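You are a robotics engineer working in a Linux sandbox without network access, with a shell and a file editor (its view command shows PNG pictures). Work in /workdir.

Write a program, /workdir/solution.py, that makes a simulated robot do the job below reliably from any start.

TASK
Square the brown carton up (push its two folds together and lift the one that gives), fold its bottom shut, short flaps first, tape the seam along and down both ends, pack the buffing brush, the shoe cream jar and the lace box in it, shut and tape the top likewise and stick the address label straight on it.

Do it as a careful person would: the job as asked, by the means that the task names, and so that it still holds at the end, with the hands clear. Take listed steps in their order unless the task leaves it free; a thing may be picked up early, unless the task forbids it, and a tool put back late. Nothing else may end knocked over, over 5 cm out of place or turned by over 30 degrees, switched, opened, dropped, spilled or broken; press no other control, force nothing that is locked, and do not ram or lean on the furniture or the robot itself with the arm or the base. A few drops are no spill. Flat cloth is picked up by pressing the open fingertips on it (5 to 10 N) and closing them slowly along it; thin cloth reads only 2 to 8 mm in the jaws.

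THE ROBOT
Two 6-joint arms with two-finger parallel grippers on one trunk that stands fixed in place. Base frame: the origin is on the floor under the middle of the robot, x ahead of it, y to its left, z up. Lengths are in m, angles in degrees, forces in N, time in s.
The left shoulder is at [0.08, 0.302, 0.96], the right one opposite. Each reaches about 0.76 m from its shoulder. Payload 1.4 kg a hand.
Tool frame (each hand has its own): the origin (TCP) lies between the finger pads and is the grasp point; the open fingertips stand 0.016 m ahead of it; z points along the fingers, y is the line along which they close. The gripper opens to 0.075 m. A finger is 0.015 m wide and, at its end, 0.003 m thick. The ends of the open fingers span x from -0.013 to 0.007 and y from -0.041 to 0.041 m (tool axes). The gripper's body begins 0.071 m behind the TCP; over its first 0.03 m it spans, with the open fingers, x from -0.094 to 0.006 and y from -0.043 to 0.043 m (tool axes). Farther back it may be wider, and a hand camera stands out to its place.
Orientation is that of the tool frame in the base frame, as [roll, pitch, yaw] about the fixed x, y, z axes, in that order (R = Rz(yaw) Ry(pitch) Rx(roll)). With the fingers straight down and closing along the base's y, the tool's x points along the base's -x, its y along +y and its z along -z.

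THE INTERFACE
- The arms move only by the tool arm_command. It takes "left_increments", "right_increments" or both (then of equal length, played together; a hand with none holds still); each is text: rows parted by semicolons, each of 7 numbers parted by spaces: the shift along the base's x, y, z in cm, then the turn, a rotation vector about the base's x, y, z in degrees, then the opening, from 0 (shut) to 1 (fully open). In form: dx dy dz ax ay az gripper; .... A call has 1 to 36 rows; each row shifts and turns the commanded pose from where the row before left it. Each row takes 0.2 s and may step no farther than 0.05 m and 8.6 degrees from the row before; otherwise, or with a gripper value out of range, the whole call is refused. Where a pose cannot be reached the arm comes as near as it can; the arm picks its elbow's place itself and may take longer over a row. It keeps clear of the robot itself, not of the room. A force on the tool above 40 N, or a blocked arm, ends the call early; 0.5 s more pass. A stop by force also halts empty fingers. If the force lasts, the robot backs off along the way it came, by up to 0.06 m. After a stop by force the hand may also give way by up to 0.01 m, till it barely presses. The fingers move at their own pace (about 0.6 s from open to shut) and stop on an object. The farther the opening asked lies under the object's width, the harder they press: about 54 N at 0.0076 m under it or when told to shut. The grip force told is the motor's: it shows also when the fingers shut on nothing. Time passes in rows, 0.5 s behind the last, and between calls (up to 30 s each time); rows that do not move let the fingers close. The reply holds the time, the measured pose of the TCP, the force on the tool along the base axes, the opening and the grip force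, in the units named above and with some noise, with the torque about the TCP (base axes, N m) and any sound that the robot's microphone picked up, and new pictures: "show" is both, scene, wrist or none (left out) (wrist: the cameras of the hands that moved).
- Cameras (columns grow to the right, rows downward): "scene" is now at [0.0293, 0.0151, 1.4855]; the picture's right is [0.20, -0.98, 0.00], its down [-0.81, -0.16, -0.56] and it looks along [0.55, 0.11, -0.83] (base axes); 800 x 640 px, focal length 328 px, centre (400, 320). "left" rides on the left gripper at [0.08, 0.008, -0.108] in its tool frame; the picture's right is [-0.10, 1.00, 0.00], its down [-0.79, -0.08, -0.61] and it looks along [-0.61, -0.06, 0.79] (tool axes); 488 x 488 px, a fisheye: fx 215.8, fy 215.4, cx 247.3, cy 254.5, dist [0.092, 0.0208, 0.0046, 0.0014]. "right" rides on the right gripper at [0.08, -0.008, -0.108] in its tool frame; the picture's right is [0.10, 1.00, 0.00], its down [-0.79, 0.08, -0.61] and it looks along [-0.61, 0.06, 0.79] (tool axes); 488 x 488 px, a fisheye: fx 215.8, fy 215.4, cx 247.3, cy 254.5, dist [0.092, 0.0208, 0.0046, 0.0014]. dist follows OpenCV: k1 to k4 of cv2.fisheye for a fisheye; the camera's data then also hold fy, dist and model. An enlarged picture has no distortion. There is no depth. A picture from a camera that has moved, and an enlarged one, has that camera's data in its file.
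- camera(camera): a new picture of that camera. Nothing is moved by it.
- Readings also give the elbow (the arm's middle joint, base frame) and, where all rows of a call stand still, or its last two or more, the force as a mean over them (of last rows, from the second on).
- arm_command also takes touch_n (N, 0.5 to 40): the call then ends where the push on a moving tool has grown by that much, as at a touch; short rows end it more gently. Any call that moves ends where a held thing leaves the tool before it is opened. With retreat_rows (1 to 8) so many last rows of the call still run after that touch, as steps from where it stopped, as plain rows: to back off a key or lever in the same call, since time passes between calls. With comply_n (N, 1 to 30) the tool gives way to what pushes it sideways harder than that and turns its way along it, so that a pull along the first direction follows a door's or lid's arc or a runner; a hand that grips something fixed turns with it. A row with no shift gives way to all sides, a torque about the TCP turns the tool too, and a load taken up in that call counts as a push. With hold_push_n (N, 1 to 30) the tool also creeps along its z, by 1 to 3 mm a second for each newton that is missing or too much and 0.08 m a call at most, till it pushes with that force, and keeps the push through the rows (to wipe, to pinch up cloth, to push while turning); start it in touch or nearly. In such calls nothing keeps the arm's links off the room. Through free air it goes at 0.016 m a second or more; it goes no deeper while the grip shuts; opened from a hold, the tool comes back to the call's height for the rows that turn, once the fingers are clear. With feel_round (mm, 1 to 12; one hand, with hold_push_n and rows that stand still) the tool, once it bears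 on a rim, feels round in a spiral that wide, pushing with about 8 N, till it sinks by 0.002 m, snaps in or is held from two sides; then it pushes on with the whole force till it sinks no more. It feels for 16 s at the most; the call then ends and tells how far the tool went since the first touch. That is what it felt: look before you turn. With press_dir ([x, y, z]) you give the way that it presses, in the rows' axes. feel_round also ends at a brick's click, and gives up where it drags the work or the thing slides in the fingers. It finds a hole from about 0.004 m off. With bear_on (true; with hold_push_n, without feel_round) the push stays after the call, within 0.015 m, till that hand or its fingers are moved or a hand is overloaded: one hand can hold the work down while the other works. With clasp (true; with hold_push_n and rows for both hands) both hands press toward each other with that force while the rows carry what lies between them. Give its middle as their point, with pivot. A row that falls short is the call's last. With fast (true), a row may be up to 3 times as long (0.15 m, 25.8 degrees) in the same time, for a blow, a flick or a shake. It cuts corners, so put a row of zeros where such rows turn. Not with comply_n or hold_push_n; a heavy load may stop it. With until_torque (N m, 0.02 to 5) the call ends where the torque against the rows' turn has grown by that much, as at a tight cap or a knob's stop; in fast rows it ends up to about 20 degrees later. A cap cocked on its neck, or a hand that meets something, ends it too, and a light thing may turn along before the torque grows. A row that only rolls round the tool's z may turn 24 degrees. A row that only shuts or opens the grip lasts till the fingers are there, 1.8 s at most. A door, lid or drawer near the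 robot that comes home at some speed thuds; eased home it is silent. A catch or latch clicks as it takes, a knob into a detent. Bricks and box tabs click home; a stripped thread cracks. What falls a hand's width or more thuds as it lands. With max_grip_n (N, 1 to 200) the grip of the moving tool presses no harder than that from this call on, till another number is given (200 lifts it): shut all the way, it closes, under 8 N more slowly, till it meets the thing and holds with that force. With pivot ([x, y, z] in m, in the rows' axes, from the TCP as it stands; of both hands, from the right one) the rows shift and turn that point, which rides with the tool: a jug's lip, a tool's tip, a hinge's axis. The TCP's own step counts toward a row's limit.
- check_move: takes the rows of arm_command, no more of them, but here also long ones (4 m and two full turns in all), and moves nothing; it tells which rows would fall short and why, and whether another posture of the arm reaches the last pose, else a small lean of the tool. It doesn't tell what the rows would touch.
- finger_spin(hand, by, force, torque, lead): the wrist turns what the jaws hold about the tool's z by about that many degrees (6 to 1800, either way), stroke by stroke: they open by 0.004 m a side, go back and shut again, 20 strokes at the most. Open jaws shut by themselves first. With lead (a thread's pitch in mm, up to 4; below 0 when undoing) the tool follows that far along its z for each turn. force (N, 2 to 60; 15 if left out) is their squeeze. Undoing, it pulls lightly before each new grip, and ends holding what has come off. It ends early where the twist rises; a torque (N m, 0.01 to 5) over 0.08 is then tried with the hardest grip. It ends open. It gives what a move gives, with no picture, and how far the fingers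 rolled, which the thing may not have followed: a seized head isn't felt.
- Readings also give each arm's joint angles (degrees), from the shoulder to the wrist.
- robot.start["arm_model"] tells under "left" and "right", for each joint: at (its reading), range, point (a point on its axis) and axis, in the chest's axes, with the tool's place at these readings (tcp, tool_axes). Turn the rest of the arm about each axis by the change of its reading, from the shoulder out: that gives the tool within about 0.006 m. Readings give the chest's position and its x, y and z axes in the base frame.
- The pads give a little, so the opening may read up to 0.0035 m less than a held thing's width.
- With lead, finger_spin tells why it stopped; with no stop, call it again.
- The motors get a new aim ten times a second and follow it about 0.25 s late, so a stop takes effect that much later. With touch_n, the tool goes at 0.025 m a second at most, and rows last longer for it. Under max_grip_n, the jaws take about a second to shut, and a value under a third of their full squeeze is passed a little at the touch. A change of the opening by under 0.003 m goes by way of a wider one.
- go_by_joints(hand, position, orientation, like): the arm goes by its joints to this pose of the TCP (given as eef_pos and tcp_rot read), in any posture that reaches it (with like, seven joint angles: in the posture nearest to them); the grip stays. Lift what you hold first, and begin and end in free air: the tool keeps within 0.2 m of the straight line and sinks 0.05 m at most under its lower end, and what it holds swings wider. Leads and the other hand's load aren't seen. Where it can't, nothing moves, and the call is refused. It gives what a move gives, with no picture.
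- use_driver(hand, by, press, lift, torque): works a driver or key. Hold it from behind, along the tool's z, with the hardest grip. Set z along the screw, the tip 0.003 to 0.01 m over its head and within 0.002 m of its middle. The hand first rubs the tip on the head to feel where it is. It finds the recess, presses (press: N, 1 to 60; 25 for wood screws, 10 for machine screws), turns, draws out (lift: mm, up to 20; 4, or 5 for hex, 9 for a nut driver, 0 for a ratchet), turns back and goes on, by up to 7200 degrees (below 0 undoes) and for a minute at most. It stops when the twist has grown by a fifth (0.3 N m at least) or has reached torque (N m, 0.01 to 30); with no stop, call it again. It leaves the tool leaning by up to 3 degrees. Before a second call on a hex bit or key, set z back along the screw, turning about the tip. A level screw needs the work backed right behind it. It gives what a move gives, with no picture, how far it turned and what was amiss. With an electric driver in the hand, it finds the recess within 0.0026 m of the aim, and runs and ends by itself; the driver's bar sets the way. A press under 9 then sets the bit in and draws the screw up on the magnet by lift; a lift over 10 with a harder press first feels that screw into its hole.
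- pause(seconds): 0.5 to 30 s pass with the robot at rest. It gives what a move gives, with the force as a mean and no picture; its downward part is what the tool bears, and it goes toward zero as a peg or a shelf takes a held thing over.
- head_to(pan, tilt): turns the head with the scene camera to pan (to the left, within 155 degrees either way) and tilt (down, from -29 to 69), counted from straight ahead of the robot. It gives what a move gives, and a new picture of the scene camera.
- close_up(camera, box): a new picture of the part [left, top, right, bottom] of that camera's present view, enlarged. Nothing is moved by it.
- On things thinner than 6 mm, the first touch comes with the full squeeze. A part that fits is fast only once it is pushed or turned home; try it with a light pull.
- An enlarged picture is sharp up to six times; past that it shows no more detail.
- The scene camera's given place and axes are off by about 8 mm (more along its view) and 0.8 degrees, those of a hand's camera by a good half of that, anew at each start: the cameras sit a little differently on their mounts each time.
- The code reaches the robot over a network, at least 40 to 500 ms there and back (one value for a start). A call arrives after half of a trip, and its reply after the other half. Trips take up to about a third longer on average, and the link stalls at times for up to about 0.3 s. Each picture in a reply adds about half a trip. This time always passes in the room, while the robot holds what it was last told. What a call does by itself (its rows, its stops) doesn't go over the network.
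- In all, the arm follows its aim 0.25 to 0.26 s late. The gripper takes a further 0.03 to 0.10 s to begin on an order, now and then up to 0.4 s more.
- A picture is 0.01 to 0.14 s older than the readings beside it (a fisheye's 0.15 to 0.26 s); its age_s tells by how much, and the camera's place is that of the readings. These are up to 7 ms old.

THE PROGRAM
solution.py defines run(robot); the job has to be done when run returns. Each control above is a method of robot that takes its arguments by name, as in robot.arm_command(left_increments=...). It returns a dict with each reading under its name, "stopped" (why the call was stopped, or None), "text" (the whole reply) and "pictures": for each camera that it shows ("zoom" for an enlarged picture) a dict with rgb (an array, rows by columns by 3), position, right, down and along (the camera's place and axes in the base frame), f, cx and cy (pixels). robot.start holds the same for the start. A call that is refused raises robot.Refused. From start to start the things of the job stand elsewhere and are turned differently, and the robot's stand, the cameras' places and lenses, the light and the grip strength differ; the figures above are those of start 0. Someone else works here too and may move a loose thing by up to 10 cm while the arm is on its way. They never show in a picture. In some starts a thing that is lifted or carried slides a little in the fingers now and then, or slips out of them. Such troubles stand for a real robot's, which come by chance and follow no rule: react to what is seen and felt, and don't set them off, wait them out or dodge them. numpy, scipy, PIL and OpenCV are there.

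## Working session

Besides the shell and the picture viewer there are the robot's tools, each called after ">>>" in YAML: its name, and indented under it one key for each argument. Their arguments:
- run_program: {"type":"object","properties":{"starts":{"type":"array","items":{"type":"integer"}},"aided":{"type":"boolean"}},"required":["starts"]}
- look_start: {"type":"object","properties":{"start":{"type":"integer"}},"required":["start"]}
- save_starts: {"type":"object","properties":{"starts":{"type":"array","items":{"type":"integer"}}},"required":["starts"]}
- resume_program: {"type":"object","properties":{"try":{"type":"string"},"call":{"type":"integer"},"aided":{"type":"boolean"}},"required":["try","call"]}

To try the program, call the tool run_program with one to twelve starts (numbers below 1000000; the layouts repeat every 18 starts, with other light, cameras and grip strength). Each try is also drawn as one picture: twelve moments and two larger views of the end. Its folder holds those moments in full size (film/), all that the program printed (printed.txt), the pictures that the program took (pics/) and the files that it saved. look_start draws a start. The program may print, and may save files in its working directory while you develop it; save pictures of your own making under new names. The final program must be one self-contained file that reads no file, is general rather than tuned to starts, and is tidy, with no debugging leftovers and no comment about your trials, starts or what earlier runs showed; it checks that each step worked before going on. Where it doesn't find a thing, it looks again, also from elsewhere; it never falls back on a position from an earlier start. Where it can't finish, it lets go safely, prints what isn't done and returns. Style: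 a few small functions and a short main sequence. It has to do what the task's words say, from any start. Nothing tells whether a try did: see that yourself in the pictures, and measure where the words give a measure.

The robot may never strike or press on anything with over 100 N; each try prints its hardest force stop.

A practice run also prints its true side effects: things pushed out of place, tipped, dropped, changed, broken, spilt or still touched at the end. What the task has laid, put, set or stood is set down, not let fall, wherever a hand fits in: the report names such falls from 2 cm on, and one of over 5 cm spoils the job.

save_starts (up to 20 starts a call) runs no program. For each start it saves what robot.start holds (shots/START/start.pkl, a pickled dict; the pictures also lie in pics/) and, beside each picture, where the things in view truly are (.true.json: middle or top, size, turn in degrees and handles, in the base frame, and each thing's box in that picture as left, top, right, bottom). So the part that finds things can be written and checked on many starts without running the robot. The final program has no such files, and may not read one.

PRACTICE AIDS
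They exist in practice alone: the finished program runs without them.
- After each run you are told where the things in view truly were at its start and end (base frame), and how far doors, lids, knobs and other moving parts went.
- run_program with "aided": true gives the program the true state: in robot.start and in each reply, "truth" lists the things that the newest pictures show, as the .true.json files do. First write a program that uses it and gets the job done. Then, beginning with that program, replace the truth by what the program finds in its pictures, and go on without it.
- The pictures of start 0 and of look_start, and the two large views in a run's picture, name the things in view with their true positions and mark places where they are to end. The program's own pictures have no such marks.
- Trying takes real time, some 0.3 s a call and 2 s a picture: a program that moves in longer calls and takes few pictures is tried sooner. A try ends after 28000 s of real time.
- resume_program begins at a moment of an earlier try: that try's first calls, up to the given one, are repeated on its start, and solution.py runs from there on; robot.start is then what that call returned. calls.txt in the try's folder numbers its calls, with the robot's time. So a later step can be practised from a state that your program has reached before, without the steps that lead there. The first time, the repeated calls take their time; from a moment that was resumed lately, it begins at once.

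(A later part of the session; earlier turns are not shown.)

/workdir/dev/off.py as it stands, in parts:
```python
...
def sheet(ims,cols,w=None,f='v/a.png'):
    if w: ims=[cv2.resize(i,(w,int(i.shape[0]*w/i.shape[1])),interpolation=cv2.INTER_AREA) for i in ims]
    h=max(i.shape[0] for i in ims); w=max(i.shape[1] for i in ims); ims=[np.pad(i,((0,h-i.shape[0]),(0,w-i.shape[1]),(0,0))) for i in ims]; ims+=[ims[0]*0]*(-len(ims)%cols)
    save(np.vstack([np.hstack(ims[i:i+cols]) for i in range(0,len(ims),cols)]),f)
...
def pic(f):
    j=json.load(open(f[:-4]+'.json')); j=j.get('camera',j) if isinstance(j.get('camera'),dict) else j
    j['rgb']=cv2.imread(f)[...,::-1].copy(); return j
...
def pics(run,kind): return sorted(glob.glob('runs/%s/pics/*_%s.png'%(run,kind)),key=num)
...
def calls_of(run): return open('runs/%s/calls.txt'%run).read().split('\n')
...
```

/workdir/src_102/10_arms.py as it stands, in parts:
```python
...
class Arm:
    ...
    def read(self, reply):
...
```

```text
truly, at the start (base frame, m): buffing brush middle [0.44, 0.364, 0.757], turned -118.0 degrees; brown carton inside top [0.431, 0.107, 0.818], turned -110.0 degrees; shoe cream jar middle [0.56, -0.323, 0.76], turned 17.0 degrees; lace box middle [0.391, 0.545, 0.752], turned 120.0 degrees; address label middle [0.59, 0.417, 0.815], turned -76.0 degrees; brown carton back bottom flap middle [0.339, -0.019, 0.751], turned to 0.0 degrees (shut 90.0, open 0.0); brown carton back wall middle [0.422, -0.049, 0.751], turned to 178.0 degrees (shut 90.0, open 0.0); brown carton left bottom flap middle [0.405, 0.154, 0.748], turned to 0.0 degrees (shut 90.0, open 0.0); brown carton front bottom flap middle [0.39, 0.122, 0.742], turned to 0.0 degrees (shut 90.0, open 0.0); brown carton back top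 flap middle [0.506, -0.079, 0.751], turned to 0.0 degrees (shut 90.0, open 0.0); brown carton left wall middle [0.485, 0.125, 0.748], turned to 2.0 degrees (shut 90.0, open 0.0); brown carton front top flap middle [0.557, 0.062, 0.742], turned to 0.0 degrees (shut 90.0, open 0.0); red tape gun middle [0.54, -0.18, 0.769], turned 12.0 degrees; brown carton left top flap middle [0.565, 0.096, 0.748], turned to 0.0 degrees (shut 90.0, open 0.0); label feeder middle [0.615, 0.424, 0.777], turned -76.0 degrees
truly, at the end (base frame, m): brown carton middle [0.476, 0.058, 0.792], turned -94.0 degrees; lace box middle [0.381, 0.005, 0.759], turned 86.0 degrees; address label middle [0.363, 0.069, 0.846], turned 177.0 degrees; brown carton left top flap middle [0.405, 0.136, 0.838], turned to 91.6 degrees (shut 90.0, open 0.0); brown carton left wall middle [0.407, 0.175, 0.792], turned to 89.6 degrees (shut 90.0, open 0.0); brown carton back top flap middle [0.361, 0.065, 0.843], turned to 90.0 degrees (shut 90.0, open 0.0); red tape gun middle [0.519, -0.36, 0.769], turned -49.0 degrees; brown carton back wall middle [0.323, 0.068, 0.792], turned to 90.4 degrees (shut 90.0, open 0.0); brown carton front top flap middle [0.438, 0.061, 0.843], turned to 90.2 degrees (shut 90.0, open 0.0); brown carton right wall middle [0.391, -0.049, 0.792], turned to 89.6 degrees (shut 90.0, open 0.0); brown carton right top flap middle [0.394, -0.01, 0.839], turned to 89.9 degrees (shut 90.0, open 0.0); label feeder middle [0.615, 0.424, 0.777], turned -76.0 degrees
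truly, parts that move: brown carton back bottom flap turns from 90 (shut) to 0 (open) degrees: 0 at the start, -1.5 to 90.3 on the way, 90 at the end; brown carton back wall turns from 90 (shut) to 0 (open) degrees: 178 at the start, 45 to 178 on the way, 90.4 at the end; brown carton left bottom flap turns from 90 (shut) to 0 (open) degrees: 0 at the start, 0 to 145 on the way, 89.7 at the end; brown carton front bottom flap turns from 90 (shut) to 0 (open) degrees: 0 at the start, -1.4 to 90.4 on the way, 90 at the end; brown carton back top flap turns from 90 (shut) to 0 (open) degrees: 0 at the start, -1.2 to 90.6 on the way, 90 at the end; brown carton left wall turns from 90 (shut) to 0 (open) degrees: 2 at the start, 2 to 135 on the way, 89.6 at the end; brown carton front top flap turns from 90 (shut) to 0 (open) degrees: 0 at the start, -0.2 to 90.3 on the way, 90.2 at the end; brown carton left top flap turns from 90 (shut) to 0 (open) degrees: 0 at the start, -0.7 to 151.3 on the way, 91.6 at the end
Trouble: stopped in row 18 (right hand): the held thing left the tool; the commanded pose is now the measured one.
Trouble: the tape gun is out of reach.
Trouble: the tape gun is out of reach.
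Trouble: the tape gun is out of reach.
Not done: put the tape gun back

start 163: the program ran to its end; ended at 1347 s after 700 calls; force stops 0; side effects: none; picture: runs/102_start163/film.png
truly, at the start (base frame, m): brown carton middle [0.401, -0.001, 0.742], turned -66.0 degrees; buffing brush middle [0.368, 0.178, 0.757], turned 0.0 degrees; brown carton inside top [0.36, -0.02, 0.818], turned -66.0 degrees; shoe cream jar middle [0.507, -0.47, 0.76], turned 24.0 degrees; lace box middle [0.339, 0.3, 0.752], turned -146.0 degrees; address label middle [0.502, 0.29, 0.815], turned -75.0 degrees; brown carton back bottom flap middle [0.382, -0.174, 0.751], turned to 0.0 degrees (shut 90.0, open 0.0); brown carton front bottom flap middle [0.32, -0.038, 0.742], turned to 0.0 degrees (shut 90.0, open 0.0); brown carton left bottom flap middle [0.309, -0.004, 0.748], turned to 0.0 degrees (shut 90.0, open 0.0); brown carton left wall middle [0.387, 0.031, 0.748], turned to 2.0 degrees (shut 90.0, open 0.0); brown carton back wall middle [0.463, -0.138, 0.751], turned to 178.0 degrees (shut 90.0, open 0.0); brown carton left top flap middle [0.464, 0.066, 0.748], turned to 0.0 degrees (shut 90.0, open 0.0); brown carton front top flap middle [0.482, 0.035, 0.742], turned to 0.0 degrees (shut 90.0, open 0.0); brown carton back top flap middle [0.544, -0.101, 0.751], turned to 0.0 degrees (shut 90.0, open 0.0); red tape gun middle [0.445, -0.332, 0.769], turned -1.0 degrees; label feeder middle [0.527, 0.297, 0.777], turned -75.0 degrees
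truly, at the end (base frame, m): brown carton middle [0.448, -0.048, 0.792], turned -92.0 degrees; lace box middle [0.356, -0.106, 0.759], turned -92.0 degrees; address label middle [0.333, -0.041, 0.845], turned 178.0 degrees; brown carton right wall middle [0.366, -0.157, 0.792], turned to 89.5 degrees (shut 90.0, open 0.0); brown carton right top flap middle [0.368, -0.119, 0.839], turned to 90.2 degrees (shut 90.0, open 0.0); red tape gun middle [0.447, -0.332, 0.769], turned -1.0 degrees; label feeder middle [0.527, 0.297, 0.777], turned -75.0 degrees; brown carton back top flap middle [0.332, -0.044, 0.843], turned to 90.3 degrees (shut 90.0, open 0.0); brown carton left wall middle [0.375, 0.066, 0.792], turned to 89.5 degrees (shut 90.0, open 0.0); brown carton front top flap middle [0.41, -0.046, 0.843], turned to 90.3 degrees (shut 90.0, open 0.0); brown carton left top flap middle [0.374, 0.028, 0.837], turned to 92.6 degrees (shut 90.0, open 0.0); brown carton back wall middle [0.294, -0.043, 0.792], turned to 90.5 degrees (shut 90.0, open 0.0)
truly, parts that move: brown carton back bottom flap turns from 90 (shut) to 0 (open) degrees: 0 at the start, -1.5 to 90.3 on the way, 90 at the end; brown carton front bottom flap turns from 90 (shut) to 0 (open) degrees: 0 at the start, -0.9 to 90.4 on the way, 90 at the end; brown carton left bottom flap turns from 90 (shut) to 0 (open) degrees: 0 at the start, 0 to 146.4 on the way, 89.7 at the end; brown carton left wall turns from 90 (shut) to 0 (open) degrees: 2 at the start, 2 to 135 on the way, 89.5 at the end; brown carton back wall turns from 90 (shut) to 0 (open) degrees: 178 at the start, 45 to 178 on the way, 90.5 at the end; brown carton left top flap turns from 90 (shut) to 0 (open) degrees: 0 at the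 start, -0.8 to 152.7 on the way, 92.6 at the end; brown carton front top flap turns from 90 (shut) to 0 (open) degrees: 0 at the start, -0.3 to 90.7 on the way, 90.3 at the end; brown carton back top flap turns from 90 (shut) to 0 (open) degrees: 0 at the start, -1 to 90.7 on the way, 90.3 at the end
The carton is packed, taped and labelled.

start 164: the program ran to its end; ended at 1169 s after 673 calls; force stops 0; side effects: none; picture: runs/102_start164/film.png
truly, at the start (base frame, m): brown carton middle [0.437, 0.11, 0.742], turned -90.0 degrees; buffing brush middle [0.327, 0.315, 0.757], turned -153.0 degrees; brown carton inside top [0.392, 0.11, 0.818], turned -90.0 degrees; shoe cream jar middle [0.339, -0.413, 0.76], turned -11.0 degrees; lace box middle [0.327, 0.425, 0.752], turned -134.0 degrees; address label middle [0.532, 0.335, 0.815], turned -90.0 degrees; brown carton back bottom flap middle [0.348, -0.04, 0.751], turned to 0.0 degrees (shut 90.0, open 0.0); brown carton back wall middle [0.437, -0.04, 0.751], turned to 178.0 degrees (shut 90.0, open 0.0); brown carton front bottom flap middle [0.348, 0.11, 0.742], turned to 0.0 degrees (shut 90.0, open 0.0); brown carton left bottom flap middle [0.352, 0.145, 0.748], turned to 0.0 degrees (shut 90.0, open 0.0); brown carton left wall middle [0.437, 0.145, 0.748], turned to 2.0 degrees (shut 90.0, open 0.0); label feeder middle [0.558, 0.335, 0.777], turned -90.0 degrees; brown carton left top flap middle [0.522, 0.145, 0.748], turned to 0.0 degrees (shut 90.0, open 0.0); brown carton back top flap middle [0.526, -0.04, 0.751], turned to 0.0 degrees (shut 90.0, open 0.0); brown carton front top flap middle [0.526, 0.11, 0.742], turned to 0.0 degrees (shut 90.0, open 0.0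); red tape gun middle [0.461, -0.251, 0.769], turned 10.0 degrees
truly, at the end (base frame, m): brown carton middle [0.447, -0.014, 0.792], turned -92.0 degrees; lace box middle [0.355, -0.071, 0.759], turned 87.0 degrees; address label middle [0.336, -0.007, 0.845], turned 179.0 degrees; brown carton right wall middle [0.366, -0.124, 0.792], turned to 89.5 degrees (shut 90.0, open 0.0); red tape gun middle [0.457, -0.251, 0.769], turned 10.0 degrees; brown carton right top flap middle [0.367, -0.085, 0.839], turned to 90.0 degrees (shut 90.0, open 0.0); brown carton left wall middle [0.374, 0.1, 0.792], turned to 89.5 degrees (shut 90.0, open 0.0); brown carton left top flap middle [0.373, 0.062, 0.838], turned to 91.2 degrees (shut 90.0, open 0.0); label feeder middle [0.558, 0.335, 0.777], turned -90.0 degrees; brown carton back top flap middle [0.332, -0.011, 0.843], turned to 90.2 degrees (shut 90.0, open 0.0); brown carton front top flap middle [0.409, -0.013, 0.843], turned to 90.3 degrees (shut 90.0, open 0.0); brown carton back wall middle [0.293, -0.009, 0.792], turned to 90.5 degrees (shut 90.0, open 0.0)
truly, parts that move: brown carton back bottom flap turns from 90 (shut) to 0 (open) degrees: 0 at the start, -1.5 to 90.3 on the way, 90 at the end; brown carton back wall turns from 90 (shut) to 0 (open) degrees: 178 at the start, 45 to 178 on the way, 90.5 at the end; brown carton front bottom flap turns from 90 (shut) to 0 (open) degrees: 0 at the start, -0.8 to 90.4 on the way, 90 at the end; brown carton left bottom flap turns from 90 (shut) to 0 (open) degrees: 0 at the start, 0 to 144.4 on the way, 89.7 at the end; brown carton left wall turns from 90 (shut) to 0 (open) degrees: 2 at the start, 2 to 135 on the way, 89.5 at the end; brown carton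 left top flap turns from 90 (shut) to 0 (open) degrees: 0 at the start, -0.6 to 150.4 on the way, 91.2 at the end; brown carton back top flap turns from 90 (shut) to 0 (open) degrees: 0 at the start, -1.6 to 90.6 on the way, 90.2 at the end; brown carton front top flap turns from 90 (shut) to 0 (open) degrees: 0 at the start, 0 to 90.5 on the way, 90.3 at the end
The carton is packed, taped and labelled.

start 165: the program ran to its end; ended at 1188 s after 695 calls; force stops 0; side effects: none; picture: runs/102_start165/film.png
truly, at the start (base frame, m): buffing brush middle [0.427, 0.299, 0.757], turned -14.0 degrees; brown carton inside top [0.431, 0.074, 0.818], turned -109.0 degrees; shoe cream jar middle [0.549, -0.392, 0.76], turned -154.0 degrees; lace box middle [0.481, 0.459, 0.752], turned 92.0 degrees; address label middle [0.567, 0.34, 0.815], turned -97.0 degrees; brown carton back bottom flap middle [0.341, -0.054, 0.751], turned to 0.0 degrees (shut 90.0, open 0.0); brown carton back wall middle [0.425, -0.082, 0.751], turned to 178.0 degrees (shut 90.0, open 0.0); brown carton left bottom flap middle [0.404, 0.12, 0.748], turned to 0.0 degrees (shut 90.0, open 0.0); brown carton front bottom flap middle [0.389, 0.088, 0.742], turned to 0.0 degrees (shut 90.0, open 0.0); brown carton left wall middle [0.484, 0.093, 0.748], turned to 2.0 degrees (shut 90.0, open 0.0); brown carton back top flap middle [0.51, -0.111, 0.751], turned to 0.0 degrees (shut 90.0, open 0.0); label feeder middle [0.593, 0.337, 0.777], turned -97.0 degrees; brown carton front top flap middle [0.557, 0.032, 0.742], turned to 0.0 degrees (shut 90.0, open 0.0); brown carton left top flap middle [0.565, 0.066, 0.748], turned to 0.0 degrees (shut 90.0, open 0.0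); red tape gun middle [0.545, -0.228, 0.769], turned 6.0 degrees
truly, at the end (base frame, m): brown carton middle [0.476, 0.009, 0.792], turned -90.0 degrees; lace box middle [0.388, -0.05, 0.759], turned -91.0 degrees; address label middle [0.364, 0.011, 0.846], turned -179.0 degrees; brown carton left wall middle [0.399, 0.12, 0.792], turned to 89.6 degrees (shut 90.0, open 0.0); brown carton right wall middle [0.399, -0.103, 0.792], turned to 89.6 degrees (shut 90.0, open 0.0); brown carton left top flap middle [0.4, 0.082, 0.838], turned to 91.2 degrees (shut 90.0, open 0.0); brown carton right top flap middle [0.399, -0.065, 0.839], turned to 89.9 degrees (shut 90.0, open 0.0); red tape gun middle [0.546, -0.229, 0.769], turned 6.0 degrees; brown carton back top flap middle [0.361, 0.008, 0.843], turned to 90.1 degrees (shut 90.0, open 0.0); label feeder middle [0.592, 0.337, 0.777], turned -97.0 degrees; brown carton back wall middle [0.323, 0.008, 0.792], turned to 90.4 degrees (shut 90.0, open 0.0); brown carton front top flap middle [0.438, 0.009, 0.843], turned to 90.2 degrees (shut 90.0, open 0.0)
truly, parts that move: brown carton back bottom flap turns from 90 (shut) to 0 (open) degrees: 0 at the start, -1.5 to 90.4 on the way, 90 at the end; brown carton back wall turns from 90 (shut) to 0 (open) degrees: 178 at the start, 47.6 to 178 on the way, 90.4 at the end; brown carton left bottom flap turns from 90 (shut) to 0 (open) degrees: 0 at the start, 0 to 143.2 on the way, 89.7 at the end; brown carton front bottom flap turns from 90 (shut) to 0 (open) degrees: 0 at the start, -0.9 to 90.4 on the way, 90 at the end; brown carton left wall turns from 90 (shut) to 0 (open) degrees: 2 at the start, 2 to 132.4 on the way, 89.6 at the end; brown carton back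 top flap turns from 90 (shut) to 0 (open) degrees: 0 at the start, -0.8 to 90.6 on the way, 90.1 at the end; brown carton front top flap turns from 90 (shut) to 0 (open) degrees: 0 at the start, -0.4 to 90.4 on the way, 90.2 at the end; brown carton left top flap turns from 90 (shut) to 0 (open) degrees: 0 at the start, -0.6 to 150.5 on the way, 91.2 at the end
The carton is packed, taped and labelled.

start 166: the program ran to its end; ended at 1203 s after 666 calls; force stops 0; side effects: none; picture: runs/102_start166/film.png
truly, at the start (base frame, m): buffing brush middle [0.293, 0.289, 0.757], turned -177.0 degrees; brown carton inside top [0.342, 0.11, 0.818], turned -90.0 degrees; shoe cream jar middle [0.416, -0.402, 0.76], turned 123.0 degrees; lace box middle [0.308, 0.471, 0.752], turned 125.0 degrees; address label middle [0.482, 0.335, 0.815], turned -90.0 degrees; brown carton back bottom flap middle [0.298, -0.04, 0.751], turned to 0.0 degrees (shut 90.0, open 0.0); brown carton back wall middle [0.387, -0.04, 0.751], turned to 178.0 degrees (shut 90.0, open 0.0); brown carton front bottom flap middle [0.298, 0.11, 0.742], turned to 0.0 degrees (shut 90.0, open 0.0); brown carton left bottom flap middle [0.302, 0.145, 0.748], turned to 0.0 degrees (shut 90.0, open 0.0); brown carton back top flap middle [0.476, -0.04, 0.751], turned to 0.0 degrees (shut 90.0, open 0.0); brown carton left wall middle [0.387, 0.145, 0.748], turned to 2.0 degrees (shut 90.0, open 0.0); red tape gun middle [0.411, -0.251, 0.769], turned 10.0 degrees; brown carton front top flap middle [0.476, 0.11, 0.742], turned to 0.0 degrees (shut 90.0, open 0.0); brown carton left top flap middle [0.472, 0.145, 0.748], turned to 0.0 degrees (shut 90.0, open 0.0);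 label feeder middle [0.508, 0.335, 0.777], turned -90.0 degrees
truly, at the end (base frame, m): brown carton middle [0.444, -0.017, 0.792], turned -93.0 degrees; lace box middle [0.35, -0.072, 0.759], turned 88.0 degrees; address label middle [0.326, -0.01, 0.845], turned 176.0 degrees; red tape gun middle [0.411, -0.252, 0.769], turned 10.0 degrees; brown carton right wall middle [0.361, -0.125, 0.792], turned to 89.6 degrees (shut 90.0, open 0.0); brown carton right top flap middle [0.363, -0.087, 0.839], turned to 89.9 degrees (shut 90.0, open 0.0); label feeder middle [0.508, 0.335, 0.777], turned -90.0 degrees; brown carton left wall middle [0.373, 0.099, 0.792], turned to 89.6 degrees (shut 90.0, open 0.0); brown carton left top flap middle [0.371, 0.06, 0.839], turned to 89.9 degrees (shut 90.0, open 0.0); brown carton back top flap middle [0.329, -0.012, 0.843], turned to 90.1 degrees (shut 90.0, open 0.0); brown carton front top flap middle [0.406, -0.015, 0.843], turned to 90.2 degrees (shut 90.0, open 0.0); brown carton back wall middle [0.29, -0.01, 0.792], turned to 90.4 degrees (shut 90.0, open 0.0)
truly, parts that move: brown carton back bottom flap turns from 90 (shut) to 0 (open) degrees: 0 at the start, -1.5 to 90.4 on the way, 90 at the end; brown carton back wall turns from 90 (shut) to 0 (open) degrees: 178 at the start, 49.3 to 178 on the way, 90.4 at the end; brown carton front bottom flap turns from 90 (shut) to 0 (open) degrees: 0 at the start, -0.8 to 90.5 on the way, 90 at the end; brown carton left bottom flap turns from 90 (shut) to 0 (open) degrees: 0 at the start, 0 to 142.6 on the way, 89.7 at the end; brown carton back top flap turns from 90 (shut) to 0 (open) degrees: 0 at the start, -2 to 90.4 on the way, 90.1 at the end; brown carton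 left wall turns from 90 (shut) to 0 (open) degrees: 2 at the start, 2 to 130.7 on the way, 89.6 at the end; brown carton front top flap turns from 90 (shut) to 0 (open) degrees: 0 at the start, -0.2 to 90.4 on the way, 90.2 at the end; brown carton left top flap turns from 90 (shut) to 0 (open) degrees: 0 at the start, -0.9 to 147 on the way, 89.9 at the end
The carton is packed, taped and labelled.

start 167: the program ran to its end; ended at 385 s after 254 calls; force stops 0; side effects: none; picture: runs/102_start167/film.png
truly, at the start (base frame, m): buffing brush middle [0.428, 0.237, 0.757], turned -156.0 degrees; brown carton inside top [0.462, 0.047, 0.818], turned -103.0 degrees; shoe cream jar middle [0.427, -0.47, 0.76], turned -97.0 degrees; lace box middle [0.468, 0.376, 0.752], turned 17.0 degrees; address label middle [0.579, 0.255, 0.815], turned -95.0 degrees; brown carton left bottom flap middle [0.431, 0.091, 0.748], turned to 0.0 degrees (shut 90.0, open 0.0); brown carton back bottom flap middle [0.384, -0.088, 0.751], turned to 0.0 degrees (shut 90.0, open 0.0); brown carton front bottom flap middle [0.419, 0.058, 0.742], turned to 0.0 degrees (shut 90.0, open 0.0); brown carton left wall middle [0.513, 0.071, 0.748], turned to 2.0 degrees (shut 90.0, open 0.0); brown carton back wall middle [0.47, -0.109, 0.751], turned to 178.0 degrees (shut 90.0, open 0.0); label feeder middle [0.605, 0.253, 0.777], turned -95.0 degrees; brown carton left top flap middle [0.596, 0.052, 0.748], turned to 0.0 degrees (shut 90.0, open 0.0); brown carton back top flap middle [0.557, -0.129, 0.751], turned to 0.0 degrees (shut 90.0, open 0.0); brown carton front top flap middle [0.592, 0.016, 0.742], turned to 0.0 degrees (shut 90.0, open 0.0)
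truly, at the end (base frame, m): brown carton middle [0.283, -0.035, 0.86], turned -93.0 degrees; buffing brush middle [0.198, 0.07, 0.063], turned 77.0 degrees; brown carton inside top [0.358, -0.039, 0.908], turned -93.0 degrees; shoe cream jar middle [0.381, -0.444, 0.761], turned -100.0 degrees; lace box middle [0.468, 0.376, 0.752], turned 17.0 degrees; address label middle [0.579, 0.255, 0.815], turned -95.0 degrees; brown carton right bottom flap middle [0.351, -0.151, 0.948], turned to 0.1 degrees (shut 90.0, open 0.0); brown carton right wall middle [0.355, -0.151, 0.863], turned to 89.2 degrees (shut 90.0, open 0.0); brown carton right top flap middle [0.359, -0.151, 0.778], turned to 0.3 degrees (shut 90.0, open 0.0); brown carton left bottom flap middle [0.361, 0.071, 0.948], turned to 1.2 degrees (shut 90.0, open 0.0); brown carton left wall middle [0.365, 0.072, 0.863], turned to 89.2 degrees (shut 90.0, open 0.0); brown carton front bottom flap middle [0.278, -0.035, 0.949], turned to -1.4 degrees (shut 90.0, open 0.0); brown carton back bottom flap middle [0.433, -0.044, 0.955], turned to 0.0 degrees (shut 90.0, open 0.0); red tape gun middle [0.488, -0.476, 0.769], turned -105.0 degrees; brown carton left top flap middle [0.369, 0.071, 0.779], turned to 1.1 degrees (shut 90.0, open 0.0); brown carton back wall middle [0.437, -0.044, 0.867], turned to 90.8 degrees (shut 90.0, open 0.0)
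truly, parts that move: brown carton left bottom flap turns from 90 (shut) to 0 (open) degrees: 0 at the start, 0 to 2.8 on the way, 1.2 at the end; brown carton back bottom flap turns from 90 (shut) to 0 (open) degrees: 0 at the start, 0 to 0 on the way, 0 at the end; brown carton front bottom flap turns from 90 (shut) to 0 (open) degrees: 0 at the start, -2.5 to 0 on the way, -1.4 at the end; brown carton left wall turns from 90 (shut) to 0 (open) degrees: 2 at the start, 2 to 135 on the way, 89.2 at the end; brown carton back wall turns from 90 (shut) to 0 (open) degrees: 178 at the start, 45 to 178 on the way, 90.8 at the end; brown carton left top flap turns from 90 (shut) to 0 (open) degrees: 0 at the start, 0 to 1.3 on the way, 1.1 at the end; brown carton back top flap turns from 90 (shut) to 0 (open) degrees: 0 at the start, 0 to 0.8 on the way, 0.8 at the end; brown carton front top flap turns from 90 (shut) to 0 (open) degrees: 0 at the start, 0 to 0 on the way, 0 at the end
Trouble: the carton does not look as it should.
Trouble: the carton does not look as it should.
Trouble: the carton does not look as it should.
Trouble: the carton does not look as it should.
Not done: fold the left short flap of the bottom; fold the right short flap of the bottom; fold the long flaps of the bottom; tape the bottom; turn it straight; lay it on its side; stand it upright; true it up for packing; pack the buffing brush; pack the shoe cream jar; pack the lace box; fold the left short flap of the top; fold the right short flap of the top; fold the long flaps of the top; tape the top; stick the label on; put the tape gun back
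```

View /workdir/runs/102_start167/film.png

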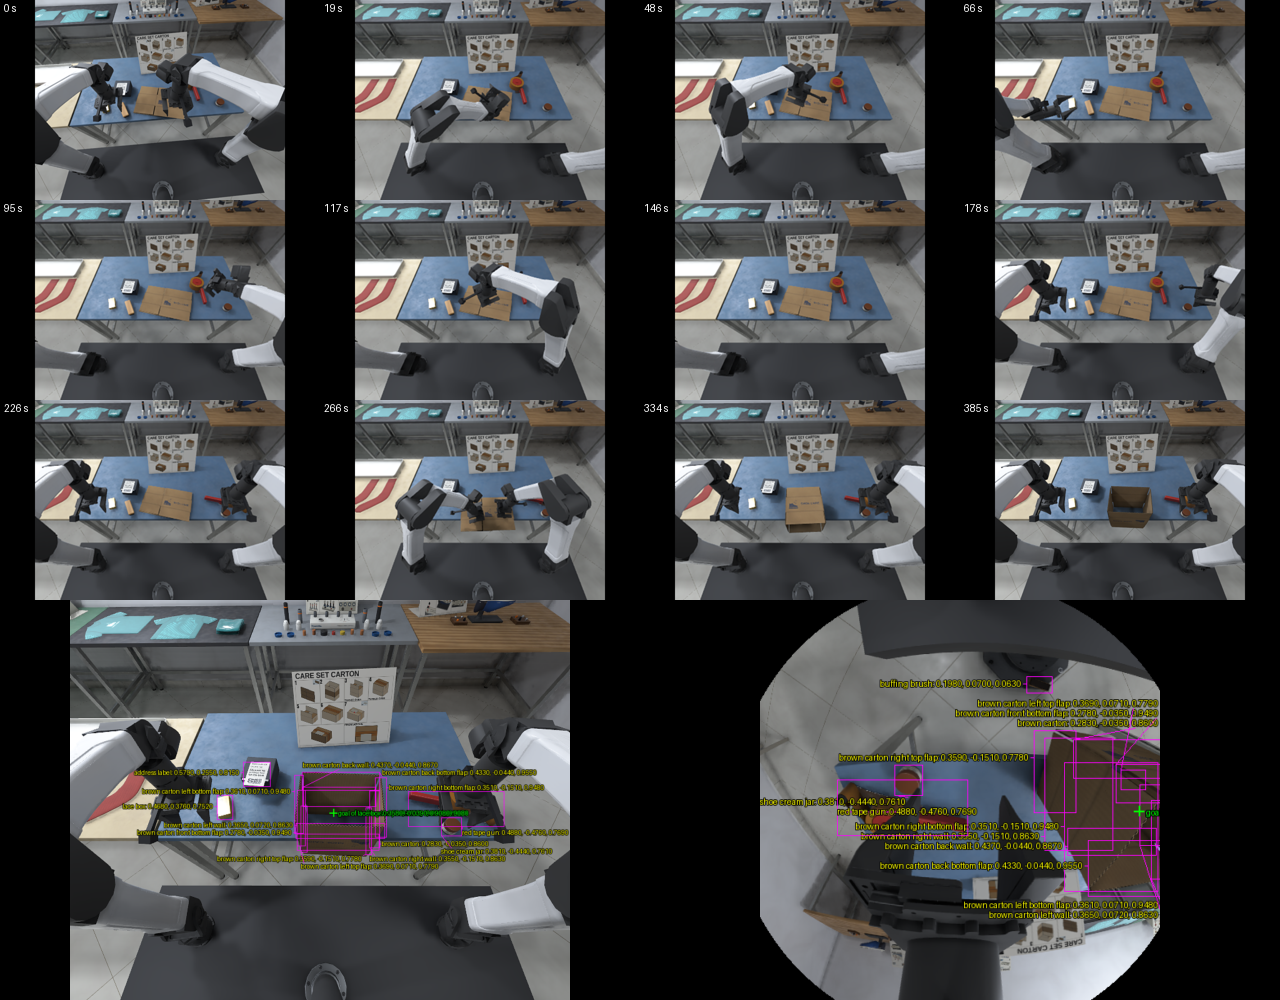

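View /workdir/runs/102_start160/film.png

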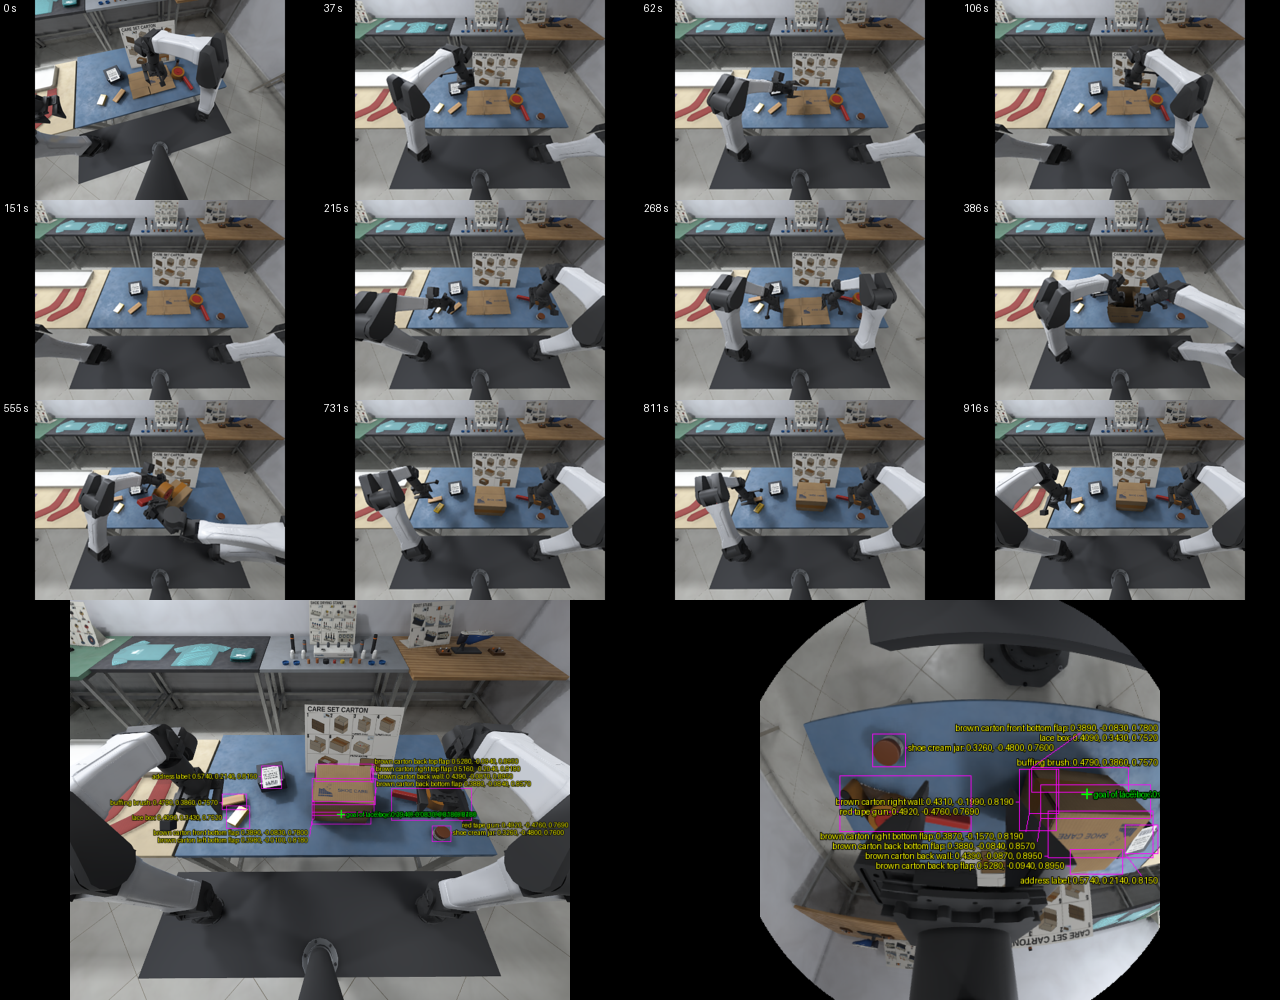

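```bash
cd /workdir; sed -n 1,37p src/40_job.py; sed -n 92,200p src/40_job.py; sed -n 250,399p src/40_job.py
```

```text
# ---------------------------------------------------------------- the state of the job

HOLDING_FOLD = rot(X, -28) @ DOWN       # the left tool's axes in the flat carton's


class Job:
    """The robot, and what it knows of the table and the things on it."""

    def __init__(self, robot):
        self.places, self.homes, self.held = {}, {}, {}
        self.bot = Bot(robot, self.places)
        self.blue = None
        self.front = self.right_edge = self.left_edge = None
        self.gun_stand = self.flat_spot = self.turning_spot = self.packing_spot = None
        self.carton = None          # at the height of its upper hinges, if it stands
        self.turns = 0              # how many quarter turns it has been tipped
        self.folds = [0, 0, 0, 0]
        self.fold_height = 0.0105   # where to push against the flat carton

    def sight(self, point, radius):
        return Sight(self.bot.look(point, radius), self.blue)

    def free_hands(self):
        return [hand for hand, arm in self.bot.arms.items()
                if hand not in self.held and not arm.push.any()]

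    def whole_table(self):
        """A sight of all the table, with the free hands out of the way."""
        free = self.free_hands()
        for posture in (READY, ASIDE):
            self.bot.travel(**{hand: posture for hand in free})
        sight = self.sight(vec(0.45, 0, TABLE), 0.62)
        self.bot.travel(**{hand: READY for hand in free})
        return sight

def survey(job):
    """Calibrates the robot and finds all things."""
    job.places.clear()
    bot = job.bot = Bot(job.bot.robot, job.places)
    points = calibrate(bot)
    job.blue = table_blue(bot.overview)
    flat = job.sight(vec(0.45, 0, TABLE), 0.45).locate(FLAT)
    require(flat, 'the flat carton is not to be found')
    own = flat.own(points) - Z * FLAT.bulk[0][:, 2].max()
    on_flat = (abs(own) < (0.12, 0.18, 0.025)).all(1)
    if on_flat.sum() > 10:
        rise = -np.median(own[on_flat, 2])
        correct(bot, dict(scene=np.r_[bot.overview.axes[2] * rise, 0, 0, 0],
                          **{hand: np.r_[np.zeros(14), rise] for hand in SIDE}))
    sight = job.sight(vec(0.45, 0, TABLE), 0.62)
    job.front, job.right_edge, job.left_edge = sight.table_edges()
    for thing in (FLAT, GUN, JAR, BRUSH, LACES, LABEL):
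        job.find(thing, sight.locate(thing))
    plan(job)
    bot.travel(READY, READY)


def plan(job):
    """Picks the spots where the gun waits, the carton is squared up and it is turned over."""
    x = max(0.36, job.front + 0.10)
    job.gun_stand = Place(0.495, max(job.right_edge + 0.075, -0.48), -105)
    job.turning_spot = Place(x, -0.045, -3)
    job.packing_spot = job.turning_spot._replace(x=np.clip(0.39, job.front + 0.065, x))

    def gap(flat):
        p = flat.at(-0.01, 0.21, 0.002) - flat.axes @ HOLDING_FOLD @ TIP
        edge = [(*flat.at(along, 0.185), 0) for along in np.linspace(-0.127, 0.127, 9)]
        balls = np.vstack([hand_balls('left', p, flat.axes @ HOLDING_FOLD, 0), edge])
        return min(clearance(balls, {LABEL: job.places[LABEL]}), 0.012)

    spots = product((0, 4, 8, 12), (-0.05, -0.065, -0.08, -0.095), (0.375, 0.36))
    job.flat_spot = max((Place(max(x, ahead), max(y, job.gun_stand.y + 0.385), yaw)
                         for yaw, y, ahead in spots), key=gap)


# ---------------------------------------------------------------- picking and placing

# The tool's place and axes in the thing's axes, its width there, its weight and the squeeze.
Grasp = namedtuple('Grasp', 'hand p R width weight squeeze')
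HOVER = 0.095


def holding(grasp, place, up=0, grip=None):
    return to(place.placed(grasp.p) + Z * up, place.axes @ grasp.R, grip, at=TCP)


def opened(grasp, room=0.026):
    return min((grasp.width + room) / OPENING, 1)


def easiest(job, thing, grasps, *places):
    """The grasp that leaves most room at these places, and how much."""
    rated = [(job.ease(g.hand, [holding(g, place, up, opened(g)) for place in places
                                for up in (0, HOVER)], but=thing), g) for g in grasps]
    return max(rated, key=lambda pair: min(pair[0], 12))[::-1]


def look_down(job, hand, thing):
    """Where the camera of a hovering hand sees a thing, if that is still under it."""
    job.bot.settle(hand)
    job.bot.pause(0.5)
    place = job.seen_from(hand, thing, job.places[thing])
    return place if place and norm(place.at() - job.places[thing].at()) < 0.035 else None


def hover(job, thing, grasps, goals):
    """Brings an open hand over a thing that may be moved meanwhile. Gives grasp and place."""
    bot, confirmed = job.bot, False
    for _ in range(5):
        expected = job.places[thing]
        grasp, ease = easiest(job, thing, grasps, expected, *goals)
        require(ease > 0.1, f'the {thing.name} is out of reach')
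        bot.travel(**{grasp.hand: holding(grasp, expected, HOVER, opened(grasp))})
        bot.move(grasp.hand, holding(grasp, expected, 0.06))
        place = look_down(job, grasp.hand, thing) or (confirmed and expected)
        if place:
            place = place._replace(yaw=expected.yaw + wrap(place.yaw - expected.yaw, thing.period))
            job.places[thing] = place
            if place.near(expected, 0.015, 10):
                return grasp, place
        bot.move(grasp.hand, holding(grasp, expected, HOVER))
        confirmed = not place and norm(job.find(thing).at() - expected.at()) < 0.015
    raise Failed(f'the {thing.name} does not stay where it is')


def take(job, thing, grasp, place):
    """Closes the hovering hand on a thing and lifts it."""
    bot, hand, arm = job.bot, grasp.hand, job.bot.arms[grasp.hand]
    bot.move(hand, holding(grasp, place, 0.045), holding(grasp, place), speed=0.08)
    bot.settle(hand)
    require(norm(arm.lag()) < 0.012, f'the hand cannot reach down to the {thing.name}')
    bot.move(hand, to(grip=0), max_grip_n=grasp.squeeze)
    bot.pause(0.6)
    require(abs(arm.gap - grasp.width) < 0.006, f'the {thing.name} is not between the fingers')
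    job.homes.setdefault(thing, place)
    job.held[hand] = thing, grasp
    arm.load = grasp.weight, grasp.R.T @ (vec(0.02 * (thing is GUN), 0, 0.025) - grasp.p)
    bot.move(hand, holding(grasp, place, HOVER), speed=0.1)
    check_hold(job, hand)


def pick(job, thing, grasps, *goals):
    """Takes a thing up from the table, by a grasp that also suits the places where it is to go."""
    for _ in range(4):
    release(job, hand, 0.026)
    bot.move(hand, holding(grasp, place, HOVER), speed=0.12)


def shift(job, thing, grasps, goal):
    put(job, pick(job, thing, grasps, goal).hand, goal)


def gun_grasp(way, tilt):
    """On the gun's handle, with the hand's camera towards the roll (1) or away from it (-1)."""
    return Grasp('right', vec(-0.047, -0.018, 0.027), frame(vec(sin(tilt), 0, -cos(tilt)), X * way),
                 0.022, 3.5, 200)


CARRYING, TAPING = [gun_grasp(-1, tilt) for tilt in (15, 30, 40)], gun_grasp(1, 10)


def slanted(hand, pitch, roll=0):
    """Tool axes that point down and close across the carton, leaning away from its walls."""
    return rot(Y, -roll) @ rot(X, -SIDE[hand] * pitch) @ frame(-Z, Y * SIDE[hand])


# Where the hand lets go in the carton, how it leans, and where and how wide it holds the thing.
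Berth = namedtuple('Berth', 'hand x y pitch roll along height width')
BERTHS = {BRUSH: Berth('left', 0.043, 0, 0, 22, 0, 0.021, 0.042),
          JAR: Berth('right', -0.012, 0.022, 12, 0, 0, 0.024, 0.05),
          LACES: Berth('left', -0.012, -0.035, 20, 0, 0.023, 0.021, 0.045)}


def grasps_of(thing, any_way=False):
    """The grasps that suit packing a thing, or all that will do for moving it."""
    b = BERTHS[thing]
    turns, alongs = (range(0, 360, 20), [0]) if thing is JAR else ((90, 270), (0, 0.03, -0.03))
    styles = product((0, 20, -20, 40, -40), alongs) if any_way else [(b.pitch, b.along)]
    return [Grasp(b.hand, rot(Z, turn) @ vec(0, along, b.height + 0.004 * (abs(pitch) > 30)),
                  rot(Z, turn) @ slanted(b.hand, pitch), b.width, 0.7, 20)
            for pitch, along in styles for turn in turns]


def room_for(job, thing, spots):
    """How far a thing at each spot is from the work, the table's edges and the other things."""
    gun, stand = job.places[GUN], job.gun_stand
    holds = (CARRYING[0], stand), (TAPING, stand), (easiest(job, GUN, CARRYING, gun)[0], gun)
    poses = [('right', at.placed(grasp.p), at.axes @ grasp.R) for grasp, at in holds]
    balls = np.vstack([hand_balls(*pose, opened(TAPING)) for pose in poses if margin(*pose) > 0])

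    def room(spot):
        outline = spot.placed(thing.bulk[0])
        x, y = outline[:, :2].T
        gaps = [abs(y) - 0.29, distance(outline, stand, GUN.bulk), clearance(balls, {thing: spot})]
        if spot != job.places[thing]:
            gaps += [x - job.front, y - job.right_edge, job.left_edge - y]
            gaps += [distance(outline, at, other.bulk) for other, at in job.places.items()
                     if other is not thing]
        return min(map(np.min, gaps)) - 0.01

    return [room(spot) for spot in spots]


def handy(job, thing):
    return easiest(job, thing, grasps_of(thing), job.places[thing])[1] > 2


def set_aside(job, thing):
    """Moves a thing to the nearest spot that is out of the way and suits packing it."""
    here, grasps = job.places[thing], grasps_of(thing, any_way=True)
    eases = [easiest(job, thing, [grasp], here)[1] for grasp in grasps]
    best = [grasp for grasp, ease in zip(grasps, eases) if ease >= min(max(eases), 6)]
    turns = (0,) if thing is JAR else (-60, -30, 0, 30, 60, 90)
    spots = [Place(x, y * SIDE[BERTHS[thing].hand], here.yaw + turn) for x, y, turn in product(
        np.arange(0.25, 0.6, 0.015), np.arange(0.33, 0.64, 0.015), turns)]
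    rooms = room_for(job, thing, spots)
    order = np.minimum(rooms, 0.025) - [0.05 * norm(spot.at() - here.at()) for spot in spots]
    for i in np.argsort(-order):
        if rooms[i] > -0.008 and all(easiest(job, thing, some, spots[i])[1] > 6
                                     for some in (grasps_of(thing), best)):
            return shift(job, thing, grasps, spots[i])
    raise Failed(f'there is no free spot for the {thing.name}')


def make_room(job, thing):
    if room_for(job, thing, [job.places[thing]])[0] < 0 or not handy(job, thing):
        set_aside(job, thing)


def move_gun(job, goal):
    shift(job, GUN, CARRYING, goal)
    job.bot.travel(right=READY)
    require(job.find(GUN, goal).near(goal, 0.025, 12), 'the tape gun is not where it was put')


def in_carton(job, hand, x, y, z, pitch, roll, grip=None, at=TCP):
    carton = job.carton._replace(z=z)
    return to(carton.at(x, y), carton.axes @ slanted(hand, pitch, roll), grip, at=at)


def lower(job, thing):
    """Brings the held thing down to its berth, or to beside it if something is in the way."""
    bot, b = job.bot, BERTHS[thing]
    floor = 0.0077 + b.height + 0.004 * (b.roll > 0)
    for x in b.x - vec(0, 0.008, 0.016):
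        bot.move(b.hand, in_carton(job, b.hand, x, b.y, floor + 0.04, b.pitch, b.roll), speed=0.08)
        bot.settle(b.hand)
        bot.move(b.hand, in_carton(job, b.hand, x, b.y, floor - 0.003, b.pitch, b.roll), speed=0.04)
        short = -bot.arms[b.hand].lag()[2]
        if short < 0.015:
            break
    require(short < 0.035, f'the {thing.name} does not get down to the floor')


def push_brush_back(job):
    """Makes room for the other things by pushing the brush against the far wall."""
    way = (0.01, 0.07), (0, 0.055), (0, 0.026), (0.033, 0.026), (0.02, 0.03), (0.02, 0.07)
    job.bot.go(to(job.bot.left.p + Z * 0.04), speed=0.1)
    job.bot.go([in_carton(job, 'left', x, -0.015, z, 9, 10, 0, TIP) for x, z in way], speed=0.06)


def pack(job, thing):
    """Lays a thing on the floor of the upright carton."""
    bot, b = job.bot, BERTHS[thing]
    hand, arm = b.hand, bot.arms[b.hand]
    if thing not in job.places:
        return
    if not handy(job, thing):
        set_aside(job, thing)
    pick(job, thing, grasps_of(thing))
    job.see_carton()
    way = [in_carton(job, hand, -0.01, 0, 0.225, b.pitch + 18, 22),
           in_carton(job, hand, 0.4 * b.x, 0.5 * b.y, 0.16, b.pitch + 6, 10 + 0.3 * b.roll),
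           in_carton(job, hand, 0.8 * b.x, b.y, 0.11, b.pitch, 0.7 * b.roll)]
    beside = to(vec(0.36, 0.24 * SIDE[hand], 0.97), way[0]['R'])
    bot.travel(**{hand: beside})
    bot.move(hand, way[0])
    try:
        bot.settle(hand)
        check_hold(job, hand)
        bot.move(hand, *way[1:], speed=0.08)
        lower(job, thing)
        del job.places[thing]
        release(job, hand, 0.008)
        if thing is BRUSH:
            push_brush_back(job)
    finally:
        if lost(job, hand):
            del job.places[thing]
        above = [waypoint for waypoint in way if waypoint['p'][2] > arm.true_p[2]]
        for waypoint in (to(arm.p + Z * 0.02), *above[::-1], beside):
            with suppress(Failed):
                bot.move(hand, waypoint, speed=0.1)
    bot.travel(**{hand: READY})
```

```bash
cd /workdir; sed -n 136,209p src/30_find.py; cat > /tmp/t.py <<'EOF'
exec(open('/workdir/dev/off.py').read())
C=calls_of('102_start160'); Zs=pics('102_start160','zoom')
idx=[i for i,c in enumerate(C) if 'close_up' in c]
print([(C[i][:28]) for i in idx[-16:]])
Z2=pics('102_start167','zoom')
sheet([pic(f)['rgb'] for f in Zs[-12:-4]]+[pic(f)['rgb'] for f in Z2[:2]+Z2[-22:-20]],4,400)
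print([f.split('/')[-1] for f in Z2])
EOF
python3 /tmp/t.py
```

```text
        card = (hue > 22) & (hue < 48) & (sat > 0.2) & (sat < 0.6) & (value > 0.25)
        tape = (hue > 20) & (hue < 42) & (sat > 0.58)
        red = (abs(hue) < 11) & (sat > 0.35)
        masks = dict(table=table, white=white, card=card, tape=tape, red=red, carton=card | tape,
                     lit=card & (value > 0.9), grey=(sat < 0.25) & ~white & ~table,
                     lid=(hue > 9) & (hue < 26) & (sat > 0.17),
                     yellow=(hue > 39) & (hue < 70) & (sat > 0.2) | white)
        self.masks = {name: np.float32(mask) for name, mask in masks.items()}

    def table_top(self):
        """A mask of the table top with all that is on it."""
        blue = cv2.erode(np.uint8(self.masks['table']), np.ones((7, 7)))
        patches = cv2.connectedComponents(blue)[1]
        sizes = np.bincount(patches[patches > 0], minlength=2)
        large = np.argwhere((sizes > 0.1 * sizes.max())[patches])[:, ::-1]
        require(len(large), 'the table is not in view')
        return np.float32(cv2.dilate(filled([large], blue.shape), np.ones((7, 7))))

    def from_above(self, image, height, cell=0.004):
        """An image redrawn as the plan of a level plane, and the place of each cell."""
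        x, y = np.meshgrid(np.arange(0.1, 0.9, cell), np.arange(-0.75, 0.75, cell), indexing='ij')
        points = np.dstack([x, y, np.full_like(x, TABLE + height)])
        pixels = np.float32(self.view.project(points))
        pixels[(points - self.view.position) @ self.view.axes[:, 2] < 0.02] = -1
        return cv2.remap(image, pixels, None, cv2.INTER_LINEAR), points

    def table_edges(self):
        """The x of the table's near edge and the y of its right and its left edge."""
        plan, points = self.from_above(self.table_top(), 0)
        x, y = points[plan > 0.5][:, :2].T
        beside = y[abs(x - 0.48) < 0.02]
        return x[abs(y) < 0.2].min() + 0.008, beside.min(), beside.max()

    def search(self, thing, around=None, cell=0.004):
        """Where the thing's outline best matches a patch of its colour that stands alone."""
        evidence = self.masks[thing.colour] * self.table_top() - 0.8 * self.masks[thing.ground]
        height = np.mean([part[:, 2].max() for part in thing.parts])
        plan, points = self.from_above(evidence, height, cell)
        likely = 1 if around is None else norm(around.own(points)[..., :2]) < 0.2
        reach = int(norm(np.vstack(thing.parts)[:, :2]).max() / cell) + 6
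        found = []
        for yaw in range(-thing.period // 2, thing.period // 2, 10):
            if around and abs(wrap(yaw - around.yaw, thing.period)) > 60:
                continue
            outlines = [(part @ rot(Z, yaw).T)[:, 1::-1] / cell + reach for part in thing.parts]
            inside = filled(outlines, (2 * reach + 1,) * 2)
            rim = cv2.dilate(inside, np.ones((9, 9))) - cv2.dilate(inside, np.ones((3, 3)))
            kernel = inside / inside.sum() - 0.7 * rim / rim.sum()
            score = likely * cv2.filter2D(plan, -1, kernel, borderType=cv2.BORDER_CONSTANT)
            found.append((score.max(), Place(*points.reshape(-1, 3)[score.argmax(), :2], yaw)))
        return max(found)[1]

    def covered(self, image, parts):
        """The sum of an image over the outline of convex parts, and that outline's area."""
        outlines = [self.view.project(part) for part in parts]
        corners = np.vstack(outlines)
        low, high = np.int32(np.clip([corners.min(0), corners.max(0) + 2], 0, self.view.size))
        patch = image[low[1]:high[1], low[0]:high[0]]
        if not patch.size:
            return 0, 1
        mask = filled([outline - low for outline in outlines], patch.shape)
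        area = cv2.countNonZero(mask)
        return cv2.mean(patch, mask)[0] * area, max(area, 1)

    def share(self, colour, parts):
        return np.divide(*self.covered(self.masks[colour], parts))

    def spill(self, colour, parts):
        """The share of a colour in a band round the outline of the parts."""
        mask, middle = self.masks[colour], np.vstack(parts).mean(0)
        outer, inner = (self.covered(mask, [mix(middle, part, scale) for part in parts])
                        for scale in (1.3, 1.08))
        return (outer[0] - inner[0]) / max(outer[1] - inner[1], 1)

['238 448.3 s close_up', '249 466.5 s close_up', '255 479.5 s close_up', '269 499.6 s close_up', '272 502.9 s close_up', '354 606.8 s close_up', '355 607.8 s close_up', '362 626.0 s close_up', '363 626.9 s close_up', '372 650.2 s close_up', '373 650.5 s close_up', '382 670.6 s close_up', '393 686.1 s close_up', '427 751.2 s close_up', '461 816.3 s close_up', '491 875.1 s close_up']
['007_zoom.png', '008_zoom.png', '009_zoom.png', '119_zoom.png', '121_zoom.png', '122_zoom.png', '123_zoom.png', '124_zoom.png', '125_zoom.png', '126_zoom.png', '130_zoom.png', '172_zoom.png', '176_zoom.png', '197_zoom.png', '198_zoom.png', '206_zoom.png', '207_zoom.png', '215_zoom.png', '216_zoom.png', '245_zoom.png', '246_zoom.png', '256_zoom.png', '257_zoom.png', '258_zoom.png', '259_zoom.png', '266_zoom.png', '267_zoom.png', '274_zoom.png', '275_zoom.png', '283_zoom.png', '284_zoom.png']
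```

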